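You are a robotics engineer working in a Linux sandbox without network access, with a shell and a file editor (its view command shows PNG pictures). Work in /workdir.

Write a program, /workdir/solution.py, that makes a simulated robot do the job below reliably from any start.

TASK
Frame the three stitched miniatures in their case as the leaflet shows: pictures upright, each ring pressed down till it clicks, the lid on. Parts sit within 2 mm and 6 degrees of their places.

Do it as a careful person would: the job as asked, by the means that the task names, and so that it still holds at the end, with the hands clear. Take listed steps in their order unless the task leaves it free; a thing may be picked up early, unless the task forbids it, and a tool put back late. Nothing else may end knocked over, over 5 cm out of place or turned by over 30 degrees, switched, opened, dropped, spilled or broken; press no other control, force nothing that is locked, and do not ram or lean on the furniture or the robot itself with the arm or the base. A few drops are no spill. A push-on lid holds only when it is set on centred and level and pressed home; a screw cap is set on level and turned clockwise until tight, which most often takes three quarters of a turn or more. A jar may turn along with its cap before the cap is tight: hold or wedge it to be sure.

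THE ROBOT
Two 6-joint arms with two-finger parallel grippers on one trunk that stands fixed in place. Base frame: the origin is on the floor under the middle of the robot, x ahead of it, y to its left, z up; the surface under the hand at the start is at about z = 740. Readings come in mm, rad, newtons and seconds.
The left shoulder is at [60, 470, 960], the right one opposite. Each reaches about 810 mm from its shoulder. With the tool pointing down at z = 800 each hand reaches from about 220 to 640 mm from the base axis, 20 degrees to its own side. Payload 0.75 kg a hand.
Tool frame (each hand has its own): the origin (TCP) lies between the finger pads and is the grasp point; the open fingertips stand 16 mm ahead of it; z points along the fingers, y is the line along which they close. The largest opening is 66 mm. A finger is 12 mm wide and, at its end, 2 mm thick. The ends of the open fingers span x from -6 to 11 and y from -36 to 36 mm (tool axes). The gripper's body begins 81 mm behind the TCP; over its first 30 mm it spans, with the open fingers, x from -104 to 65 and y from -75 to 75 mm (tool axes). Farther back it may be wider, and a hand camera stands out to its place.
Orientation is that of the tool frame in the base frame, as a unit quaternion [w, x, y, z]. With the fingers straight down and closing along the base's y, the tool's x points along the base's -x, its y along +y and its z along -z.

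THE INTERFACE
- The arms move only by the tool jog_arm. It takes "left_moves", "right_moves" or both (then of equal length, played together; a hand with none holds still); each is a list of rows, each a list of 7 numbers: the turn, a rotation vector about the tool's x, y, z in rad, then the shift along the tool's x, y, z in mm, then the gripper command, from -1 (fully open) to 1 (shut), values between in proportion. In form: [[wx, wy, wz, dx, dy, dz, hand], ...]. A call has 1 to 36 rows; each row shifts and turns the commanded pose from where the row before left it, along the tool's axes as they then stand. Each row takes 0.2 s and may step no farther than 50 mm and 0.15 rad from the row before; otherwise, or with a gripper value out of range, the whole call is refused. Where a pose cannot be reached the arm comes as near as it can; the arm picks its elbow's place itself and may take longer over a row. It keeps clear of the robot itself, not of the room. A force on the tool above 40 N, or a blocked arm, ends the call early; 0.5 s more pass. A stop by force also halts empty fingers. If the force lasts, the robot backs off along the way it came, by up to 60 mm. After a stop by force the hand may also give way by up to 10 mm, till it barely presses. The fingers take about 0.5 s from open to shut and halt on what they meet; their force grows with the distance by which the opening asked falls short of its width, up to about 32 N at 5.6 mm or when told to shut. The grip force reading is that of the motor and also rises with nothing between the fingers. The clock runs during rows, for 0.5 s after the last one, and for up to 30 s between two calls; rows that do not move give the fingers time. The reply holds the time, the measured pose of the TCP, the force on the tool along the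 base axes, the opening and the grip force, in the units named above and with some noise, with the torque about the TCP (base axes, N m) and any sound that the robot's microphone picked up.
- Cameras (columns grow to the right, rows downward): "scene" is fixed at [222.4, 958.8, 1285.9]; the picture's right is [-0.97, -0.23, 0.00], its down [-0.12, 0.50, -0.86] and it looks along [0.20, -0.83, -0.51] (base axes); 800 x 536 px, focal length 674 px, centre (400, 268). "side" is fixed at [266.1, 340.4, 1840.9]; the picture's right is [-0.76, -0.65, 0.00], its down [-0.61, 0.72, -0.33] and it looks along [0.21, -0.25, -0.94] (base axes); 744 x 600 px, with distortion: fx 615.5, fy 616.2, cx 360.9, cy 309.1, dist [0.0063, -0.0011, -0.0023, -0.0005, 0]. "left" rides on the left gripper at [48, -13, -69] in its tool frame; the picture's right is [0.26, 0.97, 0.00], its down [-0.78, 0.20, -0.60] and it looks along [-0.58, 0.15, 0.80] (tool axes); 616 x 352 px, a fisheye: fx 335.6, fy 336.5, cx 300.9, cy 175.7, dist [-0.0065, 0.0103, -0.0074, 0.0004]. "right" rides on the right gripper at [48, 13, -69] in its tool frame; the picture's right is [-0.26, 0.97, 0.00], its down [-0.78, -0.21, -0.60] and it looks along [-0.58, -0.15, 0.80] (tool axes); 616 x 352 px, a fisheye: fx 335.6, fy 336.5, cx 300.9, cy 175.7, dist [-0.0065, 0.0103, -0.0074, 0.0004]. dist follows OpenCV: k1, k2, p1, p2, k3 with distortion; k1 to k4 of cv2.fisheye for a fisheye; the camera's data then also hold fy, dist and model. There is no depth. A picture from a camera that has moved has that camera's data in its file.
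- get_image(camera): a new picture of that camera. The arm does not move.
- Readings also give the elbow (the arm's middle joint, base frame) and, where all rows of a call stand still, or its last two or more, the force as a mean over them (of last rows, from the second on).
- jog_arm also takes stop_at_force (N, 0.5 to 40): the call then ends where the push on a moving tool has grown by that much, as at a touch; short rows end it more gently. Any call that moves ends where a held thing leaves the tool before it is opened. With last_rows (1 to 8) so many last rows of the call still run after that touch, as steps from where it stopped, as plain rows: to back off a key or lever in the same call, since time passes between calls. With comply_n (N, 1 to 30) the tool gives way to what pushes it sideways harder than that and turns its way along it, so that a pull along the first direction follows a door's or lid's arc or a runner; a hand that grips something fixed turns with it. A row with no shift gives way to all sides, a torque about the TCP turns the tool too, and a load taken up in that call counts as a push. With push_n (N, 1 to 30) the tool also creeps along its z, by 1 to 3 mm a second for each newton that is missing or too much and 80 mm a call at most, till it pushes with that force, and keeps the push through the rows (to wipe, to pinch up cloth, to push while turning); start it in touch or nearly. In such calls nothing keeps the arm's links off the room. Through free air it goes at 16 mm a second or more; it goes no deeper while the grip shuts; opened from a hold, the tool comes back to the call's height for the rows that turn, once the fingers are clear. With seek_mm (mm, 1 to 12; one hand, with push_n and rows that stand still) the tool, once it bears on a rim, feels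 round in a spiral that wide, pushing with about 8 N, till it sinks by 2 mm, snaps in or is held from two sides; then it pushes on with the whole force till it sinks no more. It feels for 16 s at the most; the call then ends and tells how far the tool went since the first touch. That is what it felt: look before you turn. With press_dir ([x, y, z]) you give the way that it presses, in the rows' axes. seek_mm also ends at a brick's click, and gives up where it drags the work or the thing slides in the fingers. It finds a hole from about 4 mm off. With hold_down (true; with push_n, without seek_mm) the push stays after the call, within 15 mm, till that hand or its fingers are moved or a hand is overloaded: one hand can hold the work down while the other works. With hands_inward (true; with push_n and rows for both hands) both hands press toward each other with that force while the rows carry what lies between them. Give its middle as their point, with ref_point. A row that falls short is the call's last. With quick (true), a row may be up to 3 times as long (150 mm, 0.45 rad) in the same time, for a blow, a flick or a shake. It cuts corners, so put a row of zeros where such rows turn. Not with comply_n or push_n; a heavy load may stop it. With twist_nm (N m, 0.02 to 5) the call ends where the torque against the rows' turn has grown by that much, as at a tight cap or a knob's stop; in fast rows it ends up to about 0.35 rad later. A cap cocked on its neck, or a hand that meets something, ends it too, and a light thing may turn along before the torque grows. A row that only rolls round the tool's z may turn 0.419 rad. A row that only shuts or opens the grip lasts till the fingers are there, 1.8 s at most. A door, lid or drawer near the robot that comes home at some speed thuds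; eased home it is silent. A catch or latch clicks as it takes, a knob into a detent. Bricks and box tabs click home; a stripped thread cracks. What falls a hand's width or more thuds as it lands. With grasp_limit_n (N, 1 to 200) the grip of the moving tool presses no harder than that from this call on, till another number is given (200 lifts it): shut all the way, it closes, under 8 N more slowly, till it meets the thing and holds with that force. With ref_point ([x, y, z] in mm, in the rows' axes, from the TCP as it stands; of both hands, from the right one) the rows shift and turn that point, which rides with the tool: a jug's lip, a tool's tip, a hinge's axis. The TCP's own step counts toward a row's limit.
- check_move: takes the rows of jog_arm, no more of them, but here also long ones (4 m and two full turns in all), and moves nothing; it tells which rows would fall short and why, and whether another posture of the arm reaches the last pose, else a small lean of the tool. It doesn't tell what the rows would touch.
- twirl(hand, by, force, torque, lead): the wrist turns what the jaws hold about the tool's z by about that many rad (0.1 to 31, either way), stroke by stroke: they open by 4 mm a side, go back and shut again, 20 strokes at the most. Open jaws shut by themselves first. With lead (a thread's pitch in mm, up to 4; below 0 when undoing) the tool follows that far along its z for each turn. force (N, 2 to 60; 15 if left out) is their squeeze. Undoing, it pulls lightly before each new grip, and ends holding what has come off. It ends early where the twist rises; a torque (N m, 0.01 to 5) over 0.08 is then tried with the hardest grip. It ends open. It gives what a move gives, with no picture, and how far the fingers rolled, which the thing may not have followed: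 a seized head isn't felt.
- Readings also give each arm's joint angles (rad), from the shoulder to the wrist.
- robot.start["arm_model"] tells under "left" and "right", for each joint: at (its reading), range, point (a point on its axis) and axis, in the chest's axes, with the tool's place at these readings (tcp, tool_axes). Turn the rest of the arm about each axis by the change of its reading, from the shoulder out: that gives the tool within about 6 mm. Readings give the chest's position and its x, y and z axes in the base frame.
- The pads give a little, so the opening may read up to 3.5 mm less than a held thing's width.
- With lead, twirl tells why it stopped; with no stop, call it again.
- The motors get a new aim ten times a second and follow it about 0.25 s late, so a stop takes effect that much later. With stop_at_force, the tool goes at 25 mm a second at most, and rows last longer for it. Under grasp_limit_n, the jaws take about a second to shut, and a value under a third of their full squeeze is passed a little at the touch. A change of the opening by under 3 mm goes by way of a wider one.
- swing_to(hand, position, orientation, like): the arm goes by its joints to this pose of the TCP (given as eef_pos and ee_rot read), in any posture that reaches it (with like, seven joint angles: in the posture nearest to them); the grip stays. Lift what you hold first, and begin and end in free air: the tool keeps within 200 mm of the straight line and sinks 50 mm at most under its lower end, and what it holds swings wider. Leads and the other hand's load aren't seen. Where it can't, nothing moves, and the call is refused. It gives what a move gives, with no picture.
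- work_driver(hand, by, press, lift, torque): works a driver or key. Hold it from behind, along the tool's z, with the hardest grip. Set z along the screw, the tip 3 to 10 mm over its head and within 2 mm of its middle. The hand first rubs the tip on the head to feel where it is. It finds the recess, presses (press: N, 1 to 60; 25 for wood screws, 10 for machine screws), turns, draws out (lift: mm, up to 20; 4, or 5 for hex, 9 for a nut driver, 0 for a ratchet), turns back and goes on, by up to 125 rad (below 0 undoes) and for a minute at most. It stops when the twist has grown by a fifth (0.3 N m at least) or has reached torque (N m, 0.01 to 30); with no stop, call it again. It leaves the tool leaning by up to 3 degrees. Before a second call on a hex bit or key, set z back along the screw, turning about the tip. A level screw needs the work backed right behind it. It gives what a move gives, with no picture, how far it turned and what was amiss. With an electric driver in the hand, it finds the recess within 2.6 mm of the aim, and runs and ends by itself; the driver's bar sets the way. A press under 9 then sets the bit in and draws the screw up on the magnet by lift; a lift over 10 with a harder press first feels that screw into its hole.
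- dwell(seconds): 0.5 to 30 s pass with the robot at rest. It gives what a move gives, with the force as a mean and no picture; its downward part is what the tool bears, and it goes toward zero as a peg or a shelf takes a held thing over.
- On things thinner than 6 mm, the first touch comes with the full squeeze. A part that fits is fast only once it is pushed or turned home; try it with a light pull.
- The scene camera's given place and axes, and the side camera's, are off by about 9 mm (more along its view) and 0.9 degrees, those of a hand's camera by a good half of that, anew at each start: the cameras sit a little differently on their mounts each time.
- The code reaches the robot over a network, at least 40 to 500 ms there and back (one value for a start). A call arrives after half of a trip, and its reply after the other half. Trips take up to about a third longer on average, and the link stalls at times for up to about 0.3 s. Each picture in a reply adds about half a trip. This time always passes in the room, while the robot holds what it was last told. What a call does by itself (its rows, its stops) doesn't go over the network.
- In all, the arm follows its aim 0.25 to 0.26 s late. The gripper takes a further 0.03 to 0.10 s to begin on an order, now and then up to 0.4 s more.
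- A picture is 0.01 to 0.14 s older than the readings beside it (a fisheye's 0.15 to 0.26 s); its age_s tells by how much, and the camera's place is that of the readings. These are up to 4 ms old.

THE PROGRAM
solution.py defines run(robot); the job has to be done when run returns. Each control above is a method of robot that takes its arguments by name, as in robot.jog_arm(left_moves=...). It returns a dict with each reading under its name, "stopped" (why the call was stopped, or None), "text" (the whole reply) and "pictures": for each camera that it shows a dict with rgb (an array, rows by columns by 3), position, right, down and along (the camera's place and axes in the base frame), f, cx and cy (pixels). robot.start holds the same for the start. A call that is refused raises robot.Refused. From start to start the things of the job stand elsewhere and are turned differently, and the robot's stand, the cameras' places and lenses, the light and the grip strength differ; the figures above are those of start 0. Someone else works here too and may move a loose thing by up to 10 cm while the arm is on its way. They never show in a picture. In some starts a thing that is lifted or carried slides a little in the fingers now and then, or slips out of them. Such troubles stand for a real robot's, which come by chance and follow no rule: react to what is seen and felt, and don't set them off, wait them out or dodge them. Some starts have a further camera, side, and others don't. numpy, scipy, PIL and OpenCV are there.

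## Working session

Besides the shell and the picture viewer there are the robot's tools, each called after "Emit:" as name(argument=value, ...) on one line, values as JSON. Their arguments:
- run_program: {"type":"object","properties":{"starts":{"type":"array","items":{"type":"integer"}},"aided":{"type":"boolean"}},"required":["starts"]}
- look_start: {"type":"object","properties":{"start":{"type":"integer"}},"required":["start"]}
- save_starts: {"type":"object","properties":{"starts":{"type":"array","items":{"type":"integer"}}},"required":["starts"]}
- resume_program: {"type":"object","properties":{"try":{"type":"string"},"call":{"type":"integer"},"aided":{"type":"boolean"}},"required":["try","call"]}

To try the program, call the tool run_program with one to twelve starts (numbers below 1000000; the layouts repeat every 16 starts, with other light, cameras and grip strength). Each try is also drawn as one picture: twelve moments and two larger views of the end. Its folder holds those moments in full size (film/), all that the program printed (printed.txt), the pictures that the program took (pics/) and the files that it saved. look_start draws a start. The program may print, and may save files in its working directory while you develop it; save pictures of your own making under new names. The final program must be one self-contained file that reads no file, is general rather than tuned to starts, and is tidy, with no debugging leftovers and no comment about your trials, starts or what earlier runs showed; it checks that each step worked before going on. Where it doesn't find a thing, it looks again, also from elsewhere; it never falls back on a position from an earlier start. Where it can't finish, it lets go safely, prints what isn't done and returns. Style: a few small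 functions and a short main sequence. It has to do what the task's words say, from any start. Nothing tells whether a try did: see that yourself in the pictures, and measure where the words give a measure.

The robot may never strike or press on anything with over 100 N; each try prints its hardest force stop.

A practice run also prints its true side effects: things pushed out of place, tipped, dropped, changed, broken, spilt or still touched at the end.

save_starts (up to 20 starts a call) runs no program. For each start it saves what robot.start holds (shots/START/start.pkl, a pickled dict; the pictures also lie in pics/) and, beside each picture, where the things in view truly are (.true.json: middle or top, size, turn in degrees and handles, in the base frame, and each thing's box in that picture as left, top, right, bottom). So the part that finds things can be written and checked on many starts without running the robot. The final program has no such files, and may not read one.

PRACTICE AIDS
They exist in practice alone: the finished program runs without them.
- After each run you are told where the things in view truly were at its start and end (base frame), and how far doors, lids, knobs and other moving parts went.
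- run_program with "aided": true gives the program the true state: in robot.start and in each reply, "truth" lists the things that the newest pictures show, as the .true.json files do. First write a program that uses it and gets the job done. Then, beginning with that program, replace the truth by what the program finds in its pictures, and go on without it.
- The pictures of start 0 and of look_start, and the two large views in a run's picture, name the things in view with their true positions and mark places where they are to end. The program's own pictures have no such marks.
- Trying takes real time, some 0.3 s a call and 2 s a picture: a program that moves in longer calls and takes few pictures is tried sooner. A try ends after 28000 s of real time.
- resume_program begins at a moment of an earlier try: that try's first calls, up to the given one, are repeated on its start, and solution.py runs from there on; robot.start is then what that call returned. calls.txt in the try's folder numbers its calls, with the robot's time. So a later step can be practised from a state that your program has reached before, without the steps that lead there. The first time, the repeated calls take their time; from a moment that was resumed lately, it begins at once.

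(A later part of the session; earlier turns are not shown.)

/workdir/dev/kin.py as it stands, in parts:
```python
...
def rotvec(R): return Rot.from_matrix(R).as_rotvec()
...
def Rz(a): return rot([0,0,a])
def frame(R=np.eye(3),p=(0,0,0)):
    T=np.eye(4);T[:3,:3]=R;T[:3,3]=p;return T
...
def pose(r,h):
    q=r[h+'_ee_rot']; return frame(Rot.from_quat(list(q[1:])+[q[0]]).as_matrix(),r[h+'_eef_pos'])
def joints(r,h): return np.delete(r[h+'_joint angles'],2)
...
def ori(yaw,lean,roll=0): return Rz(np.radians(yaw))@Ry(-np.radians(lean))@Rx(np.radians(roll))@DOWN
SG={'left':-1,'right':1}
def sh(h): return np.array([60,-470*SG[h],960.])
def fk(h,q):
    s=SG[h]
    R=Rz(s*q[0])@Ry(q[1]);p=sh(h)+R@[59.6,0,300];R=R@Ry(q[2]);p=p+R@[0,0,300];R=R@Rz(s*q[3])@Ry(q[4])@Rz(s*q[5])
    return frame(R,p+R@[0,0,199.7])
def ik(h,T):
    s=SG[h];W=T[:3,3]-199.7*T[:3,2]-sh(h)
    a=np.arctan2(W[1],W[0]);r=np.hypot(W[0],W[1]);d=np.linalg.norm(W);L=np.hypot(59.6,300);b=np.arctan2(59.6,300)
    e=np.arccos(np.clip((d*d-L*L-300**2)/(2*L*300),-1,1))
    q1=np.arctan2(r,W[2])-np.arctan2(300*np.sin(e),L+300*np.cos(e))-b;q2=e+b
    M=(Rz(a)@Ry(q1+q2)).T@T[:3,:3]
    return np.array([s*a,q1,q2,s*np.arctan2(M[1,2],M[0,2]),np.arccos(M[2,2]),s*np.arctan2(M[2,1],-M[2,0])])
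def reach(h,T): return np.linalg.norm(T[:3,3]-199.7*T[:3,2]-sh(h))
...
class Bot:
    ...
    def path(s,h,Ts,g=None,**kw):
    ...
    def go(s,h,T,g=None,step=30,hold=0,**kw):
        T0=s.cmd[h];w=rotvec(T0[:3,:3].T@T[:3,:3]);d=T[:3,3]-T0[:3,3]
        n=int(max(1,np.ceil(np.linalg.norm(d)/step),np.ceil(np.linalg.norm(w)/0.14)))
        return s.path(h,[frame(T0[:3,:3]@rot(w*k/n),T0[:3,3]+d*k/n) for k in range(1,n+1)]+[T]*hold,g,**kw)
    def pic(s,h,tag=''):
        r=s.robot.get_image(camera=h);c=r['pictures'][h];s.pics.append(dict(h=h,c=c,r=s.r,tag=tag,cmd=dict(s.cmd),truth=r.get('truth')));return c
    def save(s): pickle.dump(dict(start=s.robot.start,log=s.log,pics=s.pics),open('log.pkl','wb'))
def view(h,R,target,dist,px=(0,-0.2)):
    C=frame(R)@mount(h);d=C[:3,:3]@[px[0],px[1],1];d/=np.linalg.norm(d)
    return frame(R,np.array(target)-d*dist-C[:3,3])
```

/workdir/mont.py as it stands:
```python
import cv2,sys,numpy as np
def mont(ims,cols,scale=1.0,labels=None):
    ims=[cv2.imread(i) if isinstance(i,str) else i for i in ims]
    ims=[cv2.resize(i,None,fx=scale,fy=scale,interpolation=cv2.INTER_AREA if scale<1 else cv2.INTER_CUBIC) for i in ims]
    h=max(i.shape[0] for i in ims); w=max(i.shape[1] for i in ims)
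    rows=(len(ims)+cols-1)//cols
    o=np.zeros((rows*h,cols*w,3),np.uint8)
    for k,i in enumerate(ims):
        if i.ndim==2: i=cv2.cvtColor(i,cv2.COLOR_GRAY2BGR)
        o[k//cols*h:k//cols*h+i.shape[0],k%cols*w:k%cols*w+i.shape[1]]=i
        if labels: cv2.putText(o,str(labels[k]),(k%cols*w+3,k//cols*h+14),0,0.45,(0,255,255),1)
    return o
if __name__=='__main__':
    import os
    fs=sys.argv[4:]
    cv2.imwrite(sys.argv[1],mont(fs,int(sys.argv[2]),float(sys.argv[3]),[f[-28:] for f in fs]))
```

```bash
cd /workdir; head -32 runs/003_start0/printed.txt | cut -c1-200; cat > t.py <<'E'
import sys; sys.path.insert(0,'dev')
from kin import *
L=pickle.load(open('runs/003_start0/log.pkl','rb'))
for h,Ts,r in L['log'][:100]:
    T=Ts[-1];M=pose(r,h)
    print(h[0],r['time_s'],len(Ts),T[:3,3].round(),M[:3,3]-T[:3,3],np.degrees(rotvec(M[:3,:3]@T[:3,:3].T)).round(1),round(reach(h,T)),r[h+'_force'],[l[:150] for l in r['text'].split('\n') if not l.startswith(('left_','right_','chest','time','left joints','right joints'))])
E
python3 t.py
```

```text
step5 [727.31 225.   845.7 ] 614 [ 0.37  1.28  0.2  -0.06  1.15  0.11]
far
final [720.02 104.07 842.08] 628 [ 0.52  1.32  0.2  -0.07  0.93  0.1 ]
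far
above [726.39 -79.02 836.23] 640 [ 0.54  1.34  0.2  -0.04  0.88  0.07]
far
lidside [ 570.16 -360.17  828.12] 520 [ 0.15  0.72  1.28  0.19  1.13 -1.5 ]
lidside [ 577.84 -225.43  830.07] 584 [ 0.47  0.99  0.73 -0.08  1.46  2.05]
lidend [ 428.26 -296.16  822.79] 350 [ 0.53  0.29  2.1  -0.39  0.47  0.85]
ring [ 641.46 -189.18  798.55] 562 [ 0.47  0.96  0.96 -0.07  0.79  0.15]
sqring [383.88  70.83 823.53] 634 [1.03 1.27 0.2  0.   1.67 1.73]
far
sqring [380.17  50.88 823.53] 615 [1.02 1.27 0.2  0.   1.67 0.15]
far
sqring [400.12  47.17 823.53] 622 [ 0.99  1.27  0.2   0.    1.67 -1.45]
far
sampler [454.01 407.8  804.65] 367 [ 0.15  0.35  2.04  0.04  0.58 -0.14]
sampler [427.78 416.36 811.23] 245 [ 0.08  0.22  2.51  2.75  0.3  -2.9 ]
posy [507.01 521.8  795.65] 419 [-0.15  0.5   1.81  0.11  0.67 -0.49]
posy [480.78 530.36 802.23] 311 [-0.31  0.37  2.26  1.86  0.37 -2.33]
moon [654.01 321.8  804.65] 579 [ 0.24  1.01  0.79  0.    1.17 -0.02]
moon [627.78 330.36 811.23] 456 [ 0.24  0.66  1.63  0.11  0.16 -0.13]
sqback [575.01 345.8  799.65] 496 [ 0.23  0.7   1.42  0.01  0.85 -0.03]
sqback [548.78 354.36 806.23] 374 [ 0.22  0.48  2.01  2.64  0.05 -2.68]
ovback [373.01 431.8  799.65] 283 [ 0.1   0.18  2.36  0.07  0.43 -0.22]
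ovback [346.78 440.36 806.23] 163 [-0.02  0.12  2.79  2.74  0.48 -3.  ]
sqring [381.01  60.8  799.65] 494 [ 0.95  0.69  1.43 -0.14  0.89  0.77]
sqring [354.78  69.36 806.23] 405 [ 1.14  0.55  1.87 -1.19  0.56  1.88]
case [481.01 213.64 814.23] 385 [ 0.39  0.49  1.96  1.32  0.42 -1.83]
case [426.37 130.37 814.23] 415 [ 0.96  0.55  1.83 -1.11  0.63  1.85]
fingers [342.32  79.16 874.6 ] 357 [ 0.66  0.41  2.08  1.73  0.77 -2.37]
fingers [342.32  79.16 874.6 ] 357 [ 0.66  0.41  2.08  1.73  0.77 -2.37]
l 2.0 6 [450. 400. 900.] [ 2.5 -1.3  5.1] [-0.2 -0.5 -0.1] 420 [0.2, 0.0, 2.3] []
r 4.3 8 [ 500. -200.  900.] [-2.3 -2.5  0.3] [ 0.1  0.6 -0.2] 535 [-7.6, -3.9, -0.4] []
r 5.2 1 [ 500. -200.  900.] [-1.4 -1.9  0.2] [ 0.3  0.5 -0.1] 535 [-5.1, -2.7, -0.2] []
r 8.5 12 [ 570. -360.  900.] [-1.86  0.57 -1.1 ] [ 0.7  0.2 -0.5] 533 [-8.9, -1.1, -1.2] []
r 10.2 5 [ 570. -360.  828.] [1.34 0.97 3.58] [ 0.6 -0.2 -0.2] 520 [1.5, -1.5, 2.3] []
r 11.5 1 [ 570. -360.  850.] [ -5.26   0.67 -16.2 ] [ 0.4  1.8 -0.1] 523 [-0.6, -0.8, -4.1] []
r 16.9 23 [ 578. -225.  850.] [-0.84  0.33  1.2 ] [0.5 0.4 0.2] 587 [-11.7, -6.3, -0.1] []
r 18.2 3 [ 578. -225.  830.] [1.06 1.43 4.93] [0.7 0.1 0.1] 584 [-0.3, -0.6, 2.2] []
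r 19.5 1 [ 578. -225.  850.] [-1.24  0.23 -4.7 ] [ 0.4  0.9 -0.1] 587 [-8.5, -4.0, -1.3] []
r 22.6 12 [ 428. -296.  850.] [-0.86  2.16 -3.6 ] [ 0.3  0.7 -0.4] 355 [4.9, 3.5, -2.7] []
r 23.9 3 [ 428. -296.  823.] [2.04 3.86 5.71] [ 0.8 -0.5 -0.2] 350 [0.5, 0.2, 2.8] []
r 25.1 1 [ 428. -296.  850.] [-3.56  0.46 -8.  ] [ 0.   0.8 -0.1] 355 [-0.2, 0.3, -3.5] []
r 27.5 8 [ 641. -189.  850.] [-3.36  1.08  0.3 ] [ 0.4  0.2 -0.2] 566 [-10.0, -4.8, 0.5] []
r 29.0 4 [ 641. -189.  799.] [0.64 3.78 5.05] [ 0.7 -0.2 -0.1] 562 [0.2, -0.3, 1.7] []
r 31.8 9 [ 400. -200.  900.] [ 1.9  1.3 -5.1] [-0.   0.3  0.2] 456 [5.5, 5.2, -1.4] []
r 32.8 1 [ 400. -200.  900.] [ 1.2  1.  -5.4] [-0.1  0.5  0.2] 456 [6.1, 5.6, -1.7] []
l 33.7 1 [450. 400. 900.] [ 0.9 -0.5  1. ] [-0.3 -0.1 -0. ] 420 [-0.4, -0.6, 0.6] []
l 35.0 3 [454. 408. 900.] [ 0.19 -1.6  -3.9 ] [-0.2  0.7  0.1] 389 [6.9, -1.4, -2.1] []
l 36.9 6 [454. 408. 805.] [ 2.99 -2.5   5.25] [-0.5 -0.7  0.1] 367 [1.1, -0.3, 2.9] []
l 39.0 6 [428. 416. 811.] [10.42 -5.56 -5.03] [ 2.5 10.1  0.1] 245 [6.4, -0.9, -2.9] ["left hand out of reach, approached as far as the arm can: row 4 (row 4: the arm can't take that pose from this posture; short by 7.0 mm and 0.122 rad)"]
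l 40.5 2 [428. 416. 850.] [10.52 -6.46 -9.7 ] [ 2.1 10.8  0. ] 248 [-1.0, -0.9, -4.2] []
l 42.2 5 [507. 522. 850.] [ 12.59  -7.1  -10.2 ] [1.7 9.4 0.2] 427 [-6.6, -1.0, 1.1] []
l 43.8 4 [507. 522. 796.] [ 8.89 -6.5  -5.95] [ 2.   9.  -0.1] 419 [0.9, 0.5, 3.4] []
l 46.0 6 [481. 530. 802.] [  8.02  -6.06 -11.13] [ 1.7 10.1 -0.2] 311 [6.3, 1.3, -4.0] []
l 47.5 2 [481. 530. 850.] [ 11.52  -7.26 -16.4 ] [ 1.5 10.8  0.2] 314 [-0.1, -1.1, -3.5] []
l 50.2 10 [654. 322. 850.] [ -0.01   8.8  -41.8 ] [ 1.5  7.4 -0.1] 584 [-11.4, 2.2, 1.1] ['left hand out of reach, approached as far as the arm can: row 10 (row 10: joint 2 at its end (1 is at the shoulder); short by 19.0 mm and 0.035 rad)']
l 51.8 4 [654. 322. 805.] [ -4.71  10.1  -38.35] [ 1.6  7.7 -0.7] 579 [9.6, -1.8, 7.8] []
l 54.0 6 [628. 330. 811.] [ -4.38  10.24 -44.03] [1.5 8.2 0.3] 456 [9.8, -1.2, -2.2] []
l 55.4 2 [628. 330. 850.] [ -5.68  10.74 -55.1 ] [ 2.2  9.3 -0.1] 458 [0.4, 0.9, -4.5] []
l 57.2 4 [575. 346. 850.] [ -0.21   9.6  -29.6 ] [1.8 7.3 0. ] 503 [-8.7, 1.8, -0.5] []
l 58.7 4 [575. 346. 800.] [ -3.51   9.6  -25.55] [ 1.7  6.9 -0.2] 496 [2.1, -0.1, 1.7] []
l 60.9 6 [549. 354. 806.] [ -6.38  10.14 -35.13] [ 1.7  8.5 -0. ] 374 [6.2, -1.1, -5.5] []
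l 62.4 2 [549. 354. 850.] [ -4.38  10.24 -38.6 ] [1.8 8.9 0.1] 376 [-0.1, -0.2, -5.3] []
l 64.5 7 [373. 432. 850.] [ 4.69  6.9  -4.9 ] [1.4 7.5 0.1] 294 [6.1, -0.1, -2.8] []
l 66.0 4 [373. 432. 800.] [-0.51  8.8   2.05] [ 1.4  6.8 -0.1] 283 [0.9, -1.0, 2.3] []
l 67.9 6 [347. 440. 806.] [ 5.82  5.54 -1.63] [ 3.6 15.4 -0.2] 163 [5.9, -1.0, -3.6] ["left hand out of reach, approached as far as the arm can: row 4 (row 4: the arm can't take that pose from this posture; short by 6.0 mm and 0.105 rad)"]
l 69.4 2 [347. 440. 850.] [11.92  4.94 -6.6 ] [ 3.3 15.8  0.4] 168 [-0.1, -0.5, -4.7] []
l 72.7 13 [381.  61. 850.] [ 11.59  10.4  -37.4 ] [ 4.4 14.6 -0.1] 500 [-5.7, 6.1, 1.3] []
l 74.2 4 [381.  61. 800.] [  5.69  10.7  -23.85] [ 3.7 14.4 -0.3] 494 [1.9, 0.3, 14.7] []
l 76.5 6 [355.  69. 806.] [  2.12  14.14 -37.53] [ 5.4 15.3  0.4] 405 [3.8, -7.5, -5.6] []
l 77.9 2 [355.  69. 850.] [ 10.02  12.54 -42.2 ] [ 5.5 15.5  0.3] 407 [0.2, -0.6, -4.2] []
l 80.1 7 [481. 214. 850.] [  8.69  10.76 -51.2 ] [ 4.1 15.   0.4] 388 [-5.8, 2.5, 2.7] []
l 81.6 4 [481. 214. 814.] [  6.49   9.56 -39.63] [ 3.3 13.9 -0.1] 385 [-1.9, 1.8, 13.3] []
l 83.0 2 [481. 214. 850.] [  3.99   9.86 -64.1 ] [ 4.7 16.5  0.2] 388 [0.2, 0.7, -4.0] []
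l 85.3 8 [426. 130. 850.] [  9.93   9.93 -41.8 ] [ 3.9 14.9 -0. ] 417 [-4.2, 5.1, 1.4] []
l 86.8 4 [426. 130. 814.] [  4.73  10.23 -36.83] [ 4.  14.5  0.2] 415 [-0.2, -1.2, 1.9] []
l 90.4 12 [350. 200. 900.] [ 25.6   4.1 -20.1] [ 4.1 15.1  0.4] 315 [-5.4, 0.8, 1.9] []
r 93.1 10 [350. -20. 850.] [-1.   0.1  3.3] [0.1 0.  0.3] 543 [-5.3, -8.9, -0.2] []
l 95.3 7 [342.  79. 875.] [ 16.88   7.04 -25.5 ] [ 4.4 15.  -0.3] 357 [-4.3, 4.0, 2.5] []
r 99.3 15 [350. -20. 850.] [0.  0.4 2.7] [ 0.2 -0.  -0.2] 543 [-4.2, -8.8, 0.0] []
l 100.6 3 [342.  79. 875.] [ 17.78   6.74 -25.4 ] [ 4.3 14.8 -0.1] 357 [-2.6, 2.0, 1.4] []
r 102.7 4 [350. -20. 850.] [0.5 1.1 1.8] [ 0.4 -0.2 -0.2] 543 [-1.7, -0.9, 0.8] []
l 104.0 3 [342.  79. 875.] [ 18.08   6.54 -25.4 ] [ 4.3 14.8 -0.1] 357 [-2.9, 2.0, 2.1] []
r 106.0 4 [350. -20. 850.] [0.3 1.  3.1] [ 0.2 -0.1 -0.2] 543 [-0.6, 0.0, 1.0] []
l 107.3 3 [342.  79. 875.] [ 18.58   6.14 -25.3 ] [ 4.4 14.8 -0.1] 357 [-1.7, 1.1, 1.7] []
r 110.2 9 [350. -20. 850.] [0.2 1.2 1.9] [ 0.4 -0.1  0.3] 543 [-1.6, -2.8, 0.3] []
l 111.5 3 [342.  79. 875.] [ 18.88   6.04 -25.5 ] [ 4.4 14.8 -0.1] 357 [-1.3, 1.7, 2.4] []
l 115.3 14 [ 394.  295. 1011.] [ 54.3  -3.9 -29.7] [ 3.7 15.1 -0.2] 456 [-7.9, 4.1, -1.4] []
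r 118.1 10 [ 400. -300.  900.] [ 1.6  1.8 -3.6] [0.3 0.6 0. ] 405 [6.0, 3.2, -1.3] []
l 121.4 13 [500.  60. 850.] [ 12.1  12.8 -60. ] [ 4.3 14.7  1.3] 539 [-10.1, 9.2, 7.9] []
l 122.3 1 [492.  51. 850.] [ 20.49  20.52 -60.  ] [ 4.4 14.3  1.4] 539 [-7.4, 8.9, 5.4] []
l 123.2 1 [500.  60. 850.] [ 12.5  11.3 -60.1] [ 4.1 14.4  0.6] 539 [-9.9, 8.7, 8.1] []
l 124.2 1 [502.  62. 850.] [ 10.96   9.54 -60.2 ] [ 4.  14.4  0.4] 539 [-6.3, 4.9, 8.3] []
l 125.1 1 [503.  64. 850.] [  9.33   7.77 -60.2 ] [ 4.  14.4  0.2] 539 [-10.2, 8.8, 8.9] []
l 126.0 1 [505.  65. 850.] [  8.01   6.29 -59.9 ] [ 3.9 14.6  0. ] 539 [-12.1, 8.6, 7.7] []
l 126.9 1 [507.  67. 850.] [  6.5    4.51 -59.8 ] [ 3.8 14.7 -0.1] 539 [-10.1, 6.5, 8.9] []
l 127.9 1 [508.  69. 850.] [  5.89   2.22 -59.9 ] [ 3.5 14.5  0. ] 539 [-6.3, 3.0, 7.7] []
l 128.9 1 [510.  71. 850.] [  4.29   0.42 -60.  ] [ 3.5 14.5 -0.3] 539 [-11.0, 5.6, 7.4] []
l 129.8 1 [508.  69. 850.] [  5.89   2.22 -60.  ] [ 3.5 14.5 -0.1] 539 [-11.6, 6.7, 8.3] []
l 130.7 1 [507.  67. 850.] [  7.5    4.01 -60.  ] [ 3.7 14.5  0.1] 539 [-5.9, 3.2, 7.9] []
l 131.6 1 [505.  65. 850.] [  9.11   5.69 -60.1 ] [ 3.6 14.4  0.4] 539 [1.1, -1.5, 11.0] []
l 132.5 1 [503.  64. 850.] [ 10.73   7.47 -60.1 ] [ 3.7 14.4  0.6] 539 [3.7, -3.0, 11.2] []
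l 133.4 1 [502.  62. 850.] [ 12.06   9.34 -60.1 ] [ 3.8 14.4  0.5] 539 [-5.6, 4.7, 8.5] []
l 134.3 1 [500.  60. 850.] [ 13.7  11.1 -60. ] [ 3.8 14.4  0.6] 539 [5.1, -3.5, 8.6] []
l 135.3 1 [498.  62. 838.] [ 15.4    9.43 -48.09] [ 3.  13.3  0.7] 539 [5.5, -4.5, 15.7] []
l 136.2 1 [500.  60. 850.] [ 13.3  11.2 -59.7] [ 3.8 14.2  0.2] 539 [-7.6, 7.5, 5.4] []
l 137.1 1 [500.  60. 852.] [ 12.78  11.6  -62.01] [ 4.1 14.3 -0. ] 539 [-9.9, 8.2, 4.8] []
l 138.1 1 [501.  59. 855.] [ 12.87  11.68 -64.51] [ 4.3 14.7  0.2] 539 [1.7, 0.8, 10.1] []
l 139.0 1 [501.  59. 857.] [ 12.56  11.87 -66.82] [ 4.4 14.8  0.3] 539 [-8.7, 8.8, 2.7] []
l 139.9 1 [501.  59. 860.] [ 10.96  10.84 -68.74] [ 4.6 15.1  0.2] 539 [-12.0, 8.5, 0.8] []
l 140.8 1 [502.  59. 862.] [ 11.47   9.11 -71.05] [ 4.3 15.2  0.1] 539 [6.5, -5.0, 0.5] []
l 141.7 1 [502.  58. 864.] [ 10.79   9.67 -73.06] [ 4.6 15.4  0.1] 539 [-8.5, 6.3, -0.1] []
l 142.7 1 [502.  59. 862.] [ 11.47   9.31 -71.75] [ 4.4 15.2  0.1] 539 [7.4, -6.9, 4.2] []
l 143.6 1 [501.  59. 860.] [ 11.76   9.04 -69.34] [ 4.2 15.   0.2] 539 [6.8, -4.5, 4.4] []
l 144.5 1 [501.  59. 857.] [ 11.06   9.47 -66.82] [ 4.2 14.9  0.2] 539 [-9.6, 7.8, 2.1] []
l 145.4 1 [501.  59. 855.] [ 11.57   9.18 -64.61] [ 4.  14.6  0.4] 539 [-1.5, 0.7, 3.8] []
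l 146.3 1 [500.  60. 852.] [ 11.78   8.9  -62.21] [ 4.  14.4  0.4] 539 [-0.6, -0.1, 5.8] []
l 147.2 1 [500.  60. 850.] [ 12.2   8.6 -60.1] [ 3.7 14.2  0.3] 539 [-3.6, 3.3, 9.4] []
l 148.3 1 [496.  64. 843.] [ 14.76   5.77 -52.53] [ 3.1 13.  -0.8] 536 [-1.0, 1.5, 8.0] []
l 149.2 1 [500.  60. 850.] [ 10.7   9.7 -59.8] [ 4.1 14.6  0.5] 539 [-10.1, 7.9, 8.5] []
l 150.1 1 [501.  59. 851.] [ 11.06   9.58 -61.21] [ 4.2 14.7  0.5] 539 [-11.1, 8.8, 7.6] []
l 151.1 1 [502.  58. 853.] [ 10.53  10.05 -62.62] [ 4.3 14.8  0.5] 540 [-9.8, 7.5, 6.3] []
l 152.0 1 [503.  58. 854.] [ 10.89   9.61 -63.94] [ 4.3 14.9  0.4] 540 [-11.0, 8.0, 5.9] []
l 152.9 1 [503.  57. 856.] [ 10.97   9.38 -65.46] [ 4.3 15.   0.3] 541 [-11.2, 9.3, 4.9] []
l 153.9 1 [504.  56. 857.] [ 10.64   9.34 -66.69] [ 4.5 15.1  0.2] 542 [-7.3, 5.3, 4.0] []
l 154.8 1 [505.  55. 859.] [ 11.03   8.89 -67.92] [ 4.5 14.9  0.3] 542 [-6.3, 4.9, 1.7] []
l 155.7 1 [504.  56. 857.] [ 12.14   8.14 -66.89] [ 4.2 14.6  0.4] 542 [7.5, -6.7, 8.3] []
l 156.7 1 [503.  57. 856.] [ 12.37   7.58 -65.26] [ 4.  14.3 -0.2] 541 [-3.2, 4.5, 4.9] []
l 157.6 1 [503.  58. 854.] [ 13.09   7.01 -63.94] [ 3.9 14.1 -0.2] 540 [10.0, -7.6, 7.6] []
l 158.5 1 [502.  58. 853.] [ 13.73   6.55 -62.72] [ 3.4 13.7 -0.6] 540 [10.3, -9.0, 7.3] []
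```

```bash
cd /workdir; cat > t.py <<'E'
import sys; sys.path.insert(0,'dev')
from kin import *
from mont import *
L=pickle.load(open('runs/003_start0/log.pkl','rb'))
P=L['pics']; print([(i,p['tag']) for i,p in enumerate(P)])
sel=[0,1,2,3,4,6,17,18,19,20,21,22]
cv2.imwrite('v/a.jpg',mont([P[i]['c']['rgb'][...,::-1] for i in sel],3,1,[P[i]['tag'] for i in sel]))
E
python3 t.py
```

```text
[(0, 'lidside'), (1, 'lidside'), (2, 'lidend'), (3, 'ring'), (4, 'sampler'), (5, 'sampler'), (6, 'posy'), (7, 'posy'), (8, 'moon'), (9, 'moon'), (10, 'sqback'), (11, 'sqback'), (12, 'ovback'), (13, 'ovback'), (14, 'sqring'), (15, 'sqring'), (16, 'case'), (17, 'case'), (18, 'fingers'), (19, 'fingers'), (20, 'fingers'), (21, 'fingers'), (22, 'fingers')]
```

View /workdir/v/a.jpg

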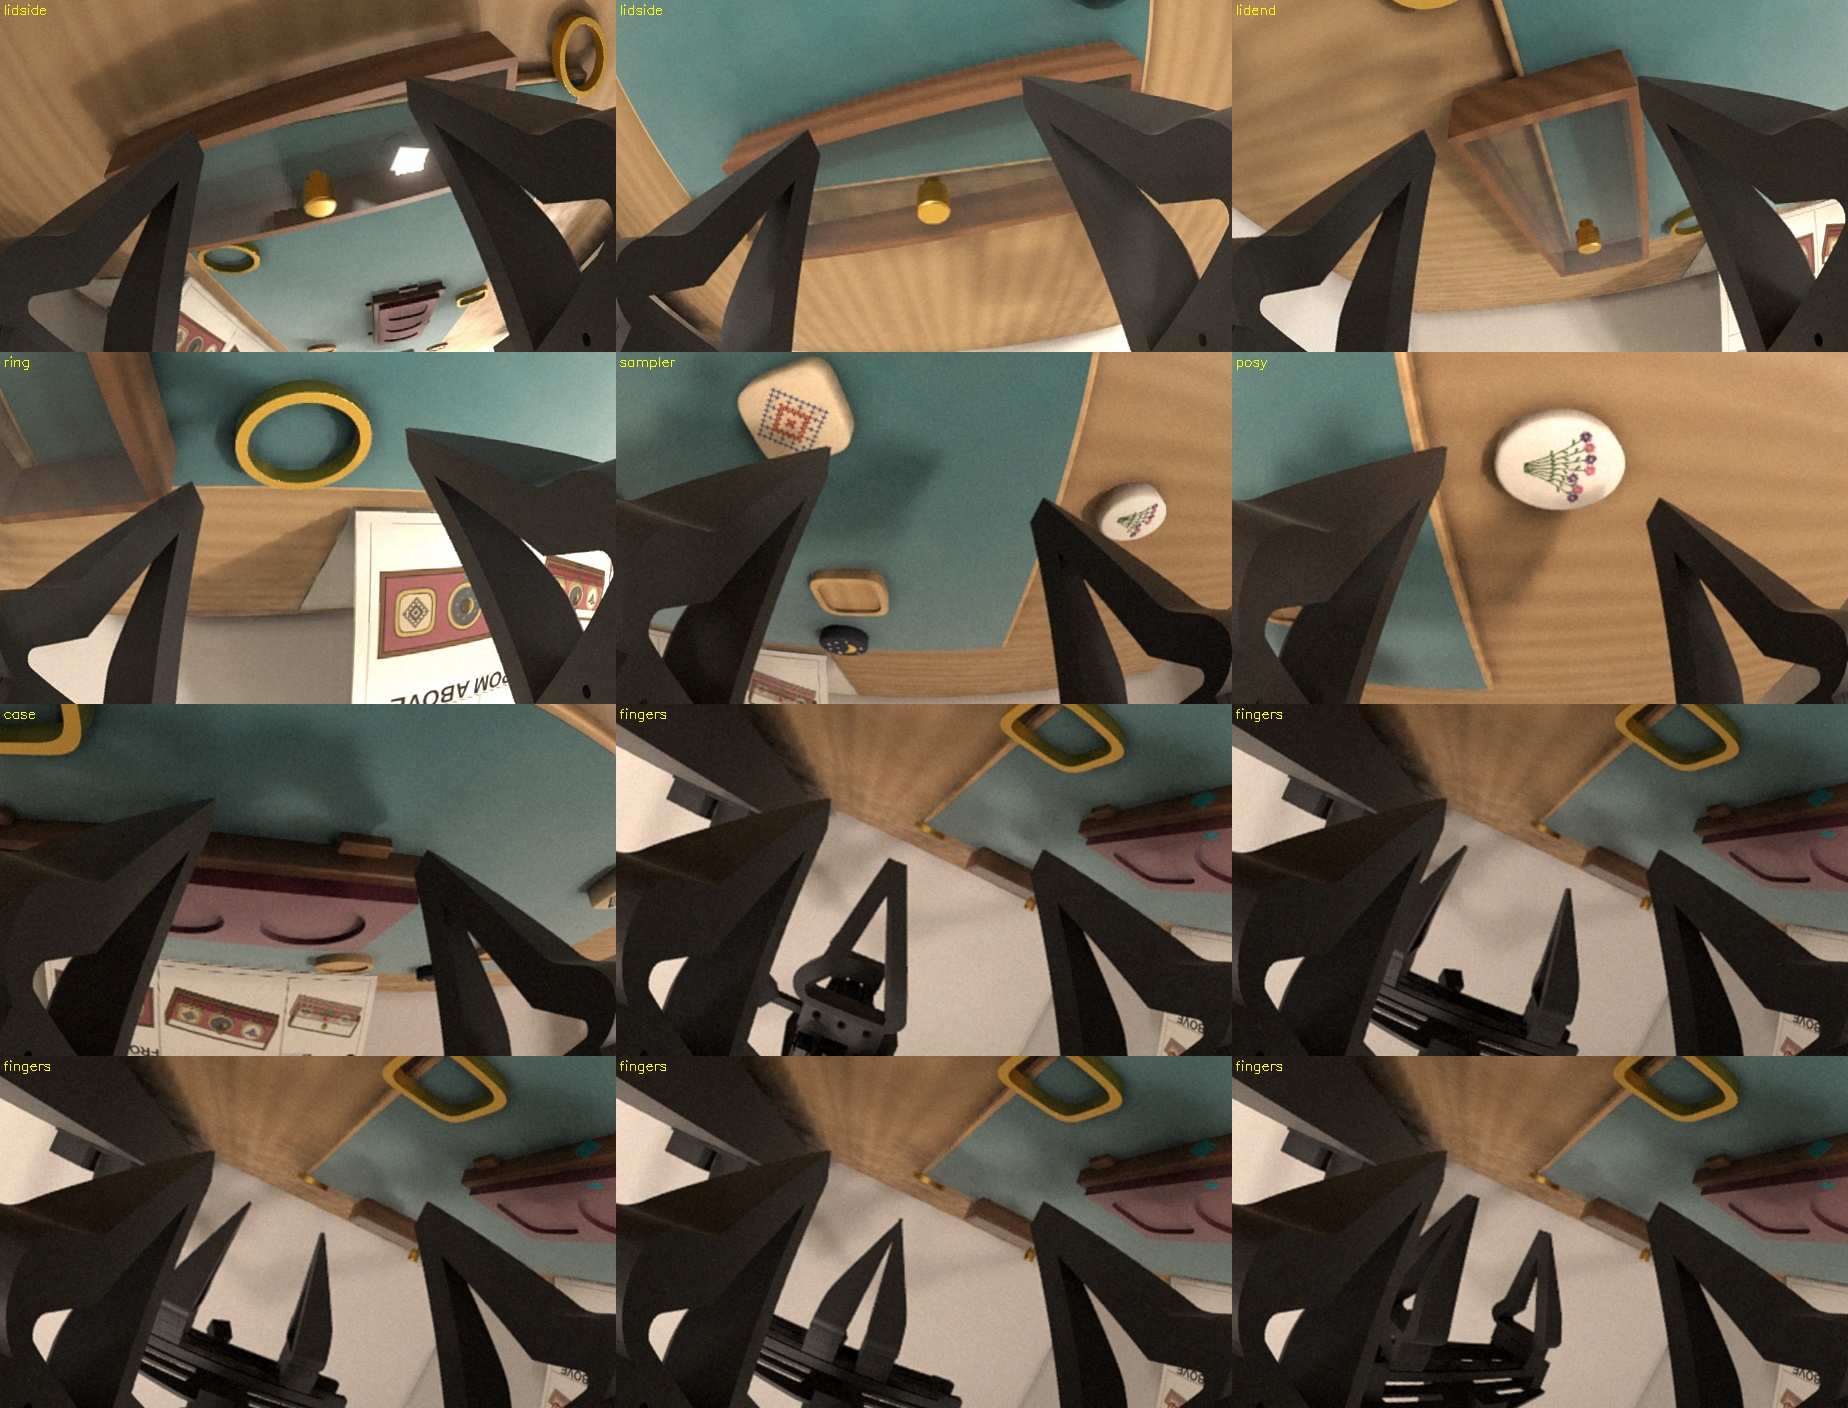

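```bash
cd /workdir; cat >> dev/kin.py <<'E'
def jac(h,q):
    T=fk(h,q);J=np.zeros((6,6))
    for j in range(6):
        d=np.zeros(6);d[j]=1e-5;U=fk(h,q+d);J[:3,j]=(U[:3,3]-T[:3,3])/1e-5;J[3:,j]=rotvec(U[:3,:3]@T[:3,:3].T)/1e-5
    return J
def tau(r,h): return jac(h,joints(r,h)).T@np.r_[np.array(r[h+'_force'])/1000,r[h+'_torque']]
def ok(h,T):
    q=ik(h,T);return q[1]<1.19 and 0.4<q[2]<2.7 and abs(q[3])<1.5 and 0.25<q[4]<2 and abs(q[5])<2.95
def note(r): return [l for l in r['text'].split('\n') if not l.startswith(('left_','right_','chest','time','left joints','right joints'))]
E
cat > t.py <<'E'
import sys; sys.path.insert(0,'dev')
from kin import *
L=pickle.load(open('runs/003_start0/log.pkl','rb'))
X=[];Y=[]
for h,Ts,r in L['log']:
    if h=='right':
        X.append(ik(h,Ts[-1])-joints(r,h));Y.append(tau(r,h)); print(X[-1]*1000,Y[-1])
X=np.array(X);Y=np.array(Y)
for j in range(6):
    c=np.polyfit(X[:,j],Y[:,j],1);print(j,c,np.std(Y[:,j]-np.polyval(c,X[:,j])))
E
python3 t.py
cat > solution.py <<'E'
import sys; sys.path.insert(0,'/workdir/dev')
from kin import *
def run(robot):
    t0=time.time(); print('begin',time.strftime('%X'))
    b=Bot(robot); tr={t['name']:t for t in robot.start['truth']}
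    rng=np.random.default_rng(1)
    case=np.array(tr['miniature case']['centre'])
    park={h:frame(ori(0,0),[350,-350*SG[h],950]) for h in SG}
    for h in SG: b.go(h,park[h])
    for h in SG:
        for g in(-1,-0.5,0,0.5): b.go(h,park[h],g,hold=3);b.pic(h,'finger')
        n=0
        while n<22:
            t=case+[0,rng.uniform(-60,60),10]
            if n>=14: t=case+[rng.choice([-125,205]),-SG[h]*rng.uniform(300,390),0]
            d=t-sh(h);az=np.degrees(np.arctan2(d[1],d[0]))
            R=ori(az+rng.uniform(-30,30),rng.uniform(-15,30))@Rz(rng.uniform(-1.5,1.5))
            T=view(h,R,t,rng.uniform(170,330) if n<14 else rng.uniform(280,380),(0,-0.2))
            if not ok(h,T) or T[2,3]<840 or T[0,3]>650: continue
            r=b.go(h,T,-1,hold=3);b.pic(h,'cal');n+=1
            if note(r): print(note(r))
        T=frame(ori(40*SG[h],20),[500,-90*SG[h],850]);b.go(h,T,hold=2);q=ik(h,T)
        if h=='left':
          for pat in([1,1,1,1,1,1],[1,1,-1,1,-1,1]):
            for d in [30,0,-4,-8,-12,-16,-20,-24,-20,-16,-12,-8,-4,0,4,8,12,12,12,12]:
                qq=q+np.array(pat)*d/1000;r=b.path(h,[fk(h,qq)])
                print(d,(joints(r,h)-q)*1000,(ik(h,pose(r,h))-q)*1000,tau(r,h))
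        b.go(h,park[h])
    b.save(); print('end',time.strftime('%X'))
E
```

```text
[ 5.39  5.34 -8.46 -9.   -5.28  5.39] [0.33 0.87 2.56 0.08 1.85 0.  ]
[  5.39   5.34  -8.46 -10.    -1.28   5.39] [ 0.23  0.6   1.76  0.05  1.3  -0.05]
[  3.27   5.93 -15.11 -11.2    9.12   0.97] [ 0.38  1.01  2.62 -0.08  1.63  0.01]
[ 1.27  5.68  1.76 -8.03 -1.44  3.67] [-0.89 -1.21 -0.89 -0.26 -0.13 -0.01]
[  1.27 -25.69 -11.83 -12.31   7.6    7.32] [-0.36  2.09  1.24 -0.25  0.   -0.  ]
[  2.35   3.63   0.   -11.99  -4.38   8.39] [-0.37  1.36  2.92 -0.08  2.51 -0.01]
[  2.35   1.15  13.75 -12.33 -10.5    7.41] [-0.26 -1.04 -0.36 -0.14  0.28  0.01]
[  2.35 -12.37   7.   -11.99  -6.38   3.39] [0.03 1.68 2.39 0.04 1.71 0.  ]
[ -3.74 -10.55   4.61 -13.44   0.31   0.4 ] [ 0.35  0.54 -1.48  0.06 -0.9   0.06]
[ -1.74  10.57   6.67 -18.3   -2.4    8.15] [-0.11 -1.05 -0.8  -0.   -0.05  0.07]
[ -1.74 -15.55  -8.39  -7.44  10.31  -0.6 ] [0.15 1.32 0.87 0.1  0.06 0.  ]
[ -2.95  11.18 -20.91  -6.65   8.52  -3.65] [ 0.04  0.76  2.52 -0.01  1.84 -0.01]
[ -2.95   3.61   9.5  -11.12  -5.08   2.04] [-0.23 -1.   -0.53 -0.04 -0.04  0.01]
[  3.14 -16.71   8.21  -5.     3.09   8.14] [ 0.33 -0.03 -2.21  0.05 -1.66 -0.04]
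[  3.14 -16.71   6.21  -5.     1.09   8.14] [ 0.28  0.07 -2.34  0.07 -1.78 -0.02]
[-1.66  8.18 -2.31 -2.   -2.28  5.34] [-0.16  1.09  2.91  0.02  1.95 -0.02]
[ 0.34  4.18  2.69  0.   -4.28 -3.46] [-0.67  0.89  2.62 -0.17  1.79  0.01]
[ 0.34  3.18  1.69  0.    2.72 -3.46] [ 0.51 -0.29  0.21  0.2   0.29 -0.01]
[ 0.34  3.18  4.69  0.   -4.28 -3.46] [ 0.28 -0.35 -0.04  0.11  0.22 -0.01]
[ 0.34  3.18  2.69 -3.   -0.28  6.94] [-0.08  0.1   0.75 -0.11  0.56 -0.01]
[  2.65 -16.46   9.56 -12.     0.49   9.65] [ 0.1   0.04 -2.03  0.01 -1.39 -0.04]
0 [21.83 -0.03] 0.35235835962380135
1 [-29.87   0.3 ] 0.8674486914846053
2 [-126.19    0.63] 1.375029630020845
3 [5.51 0.03] 0.11312682059381414
4 [-37.35   0.47] 1.2132186947744554
5 [-1.  0.] 0.026842432865598075
```

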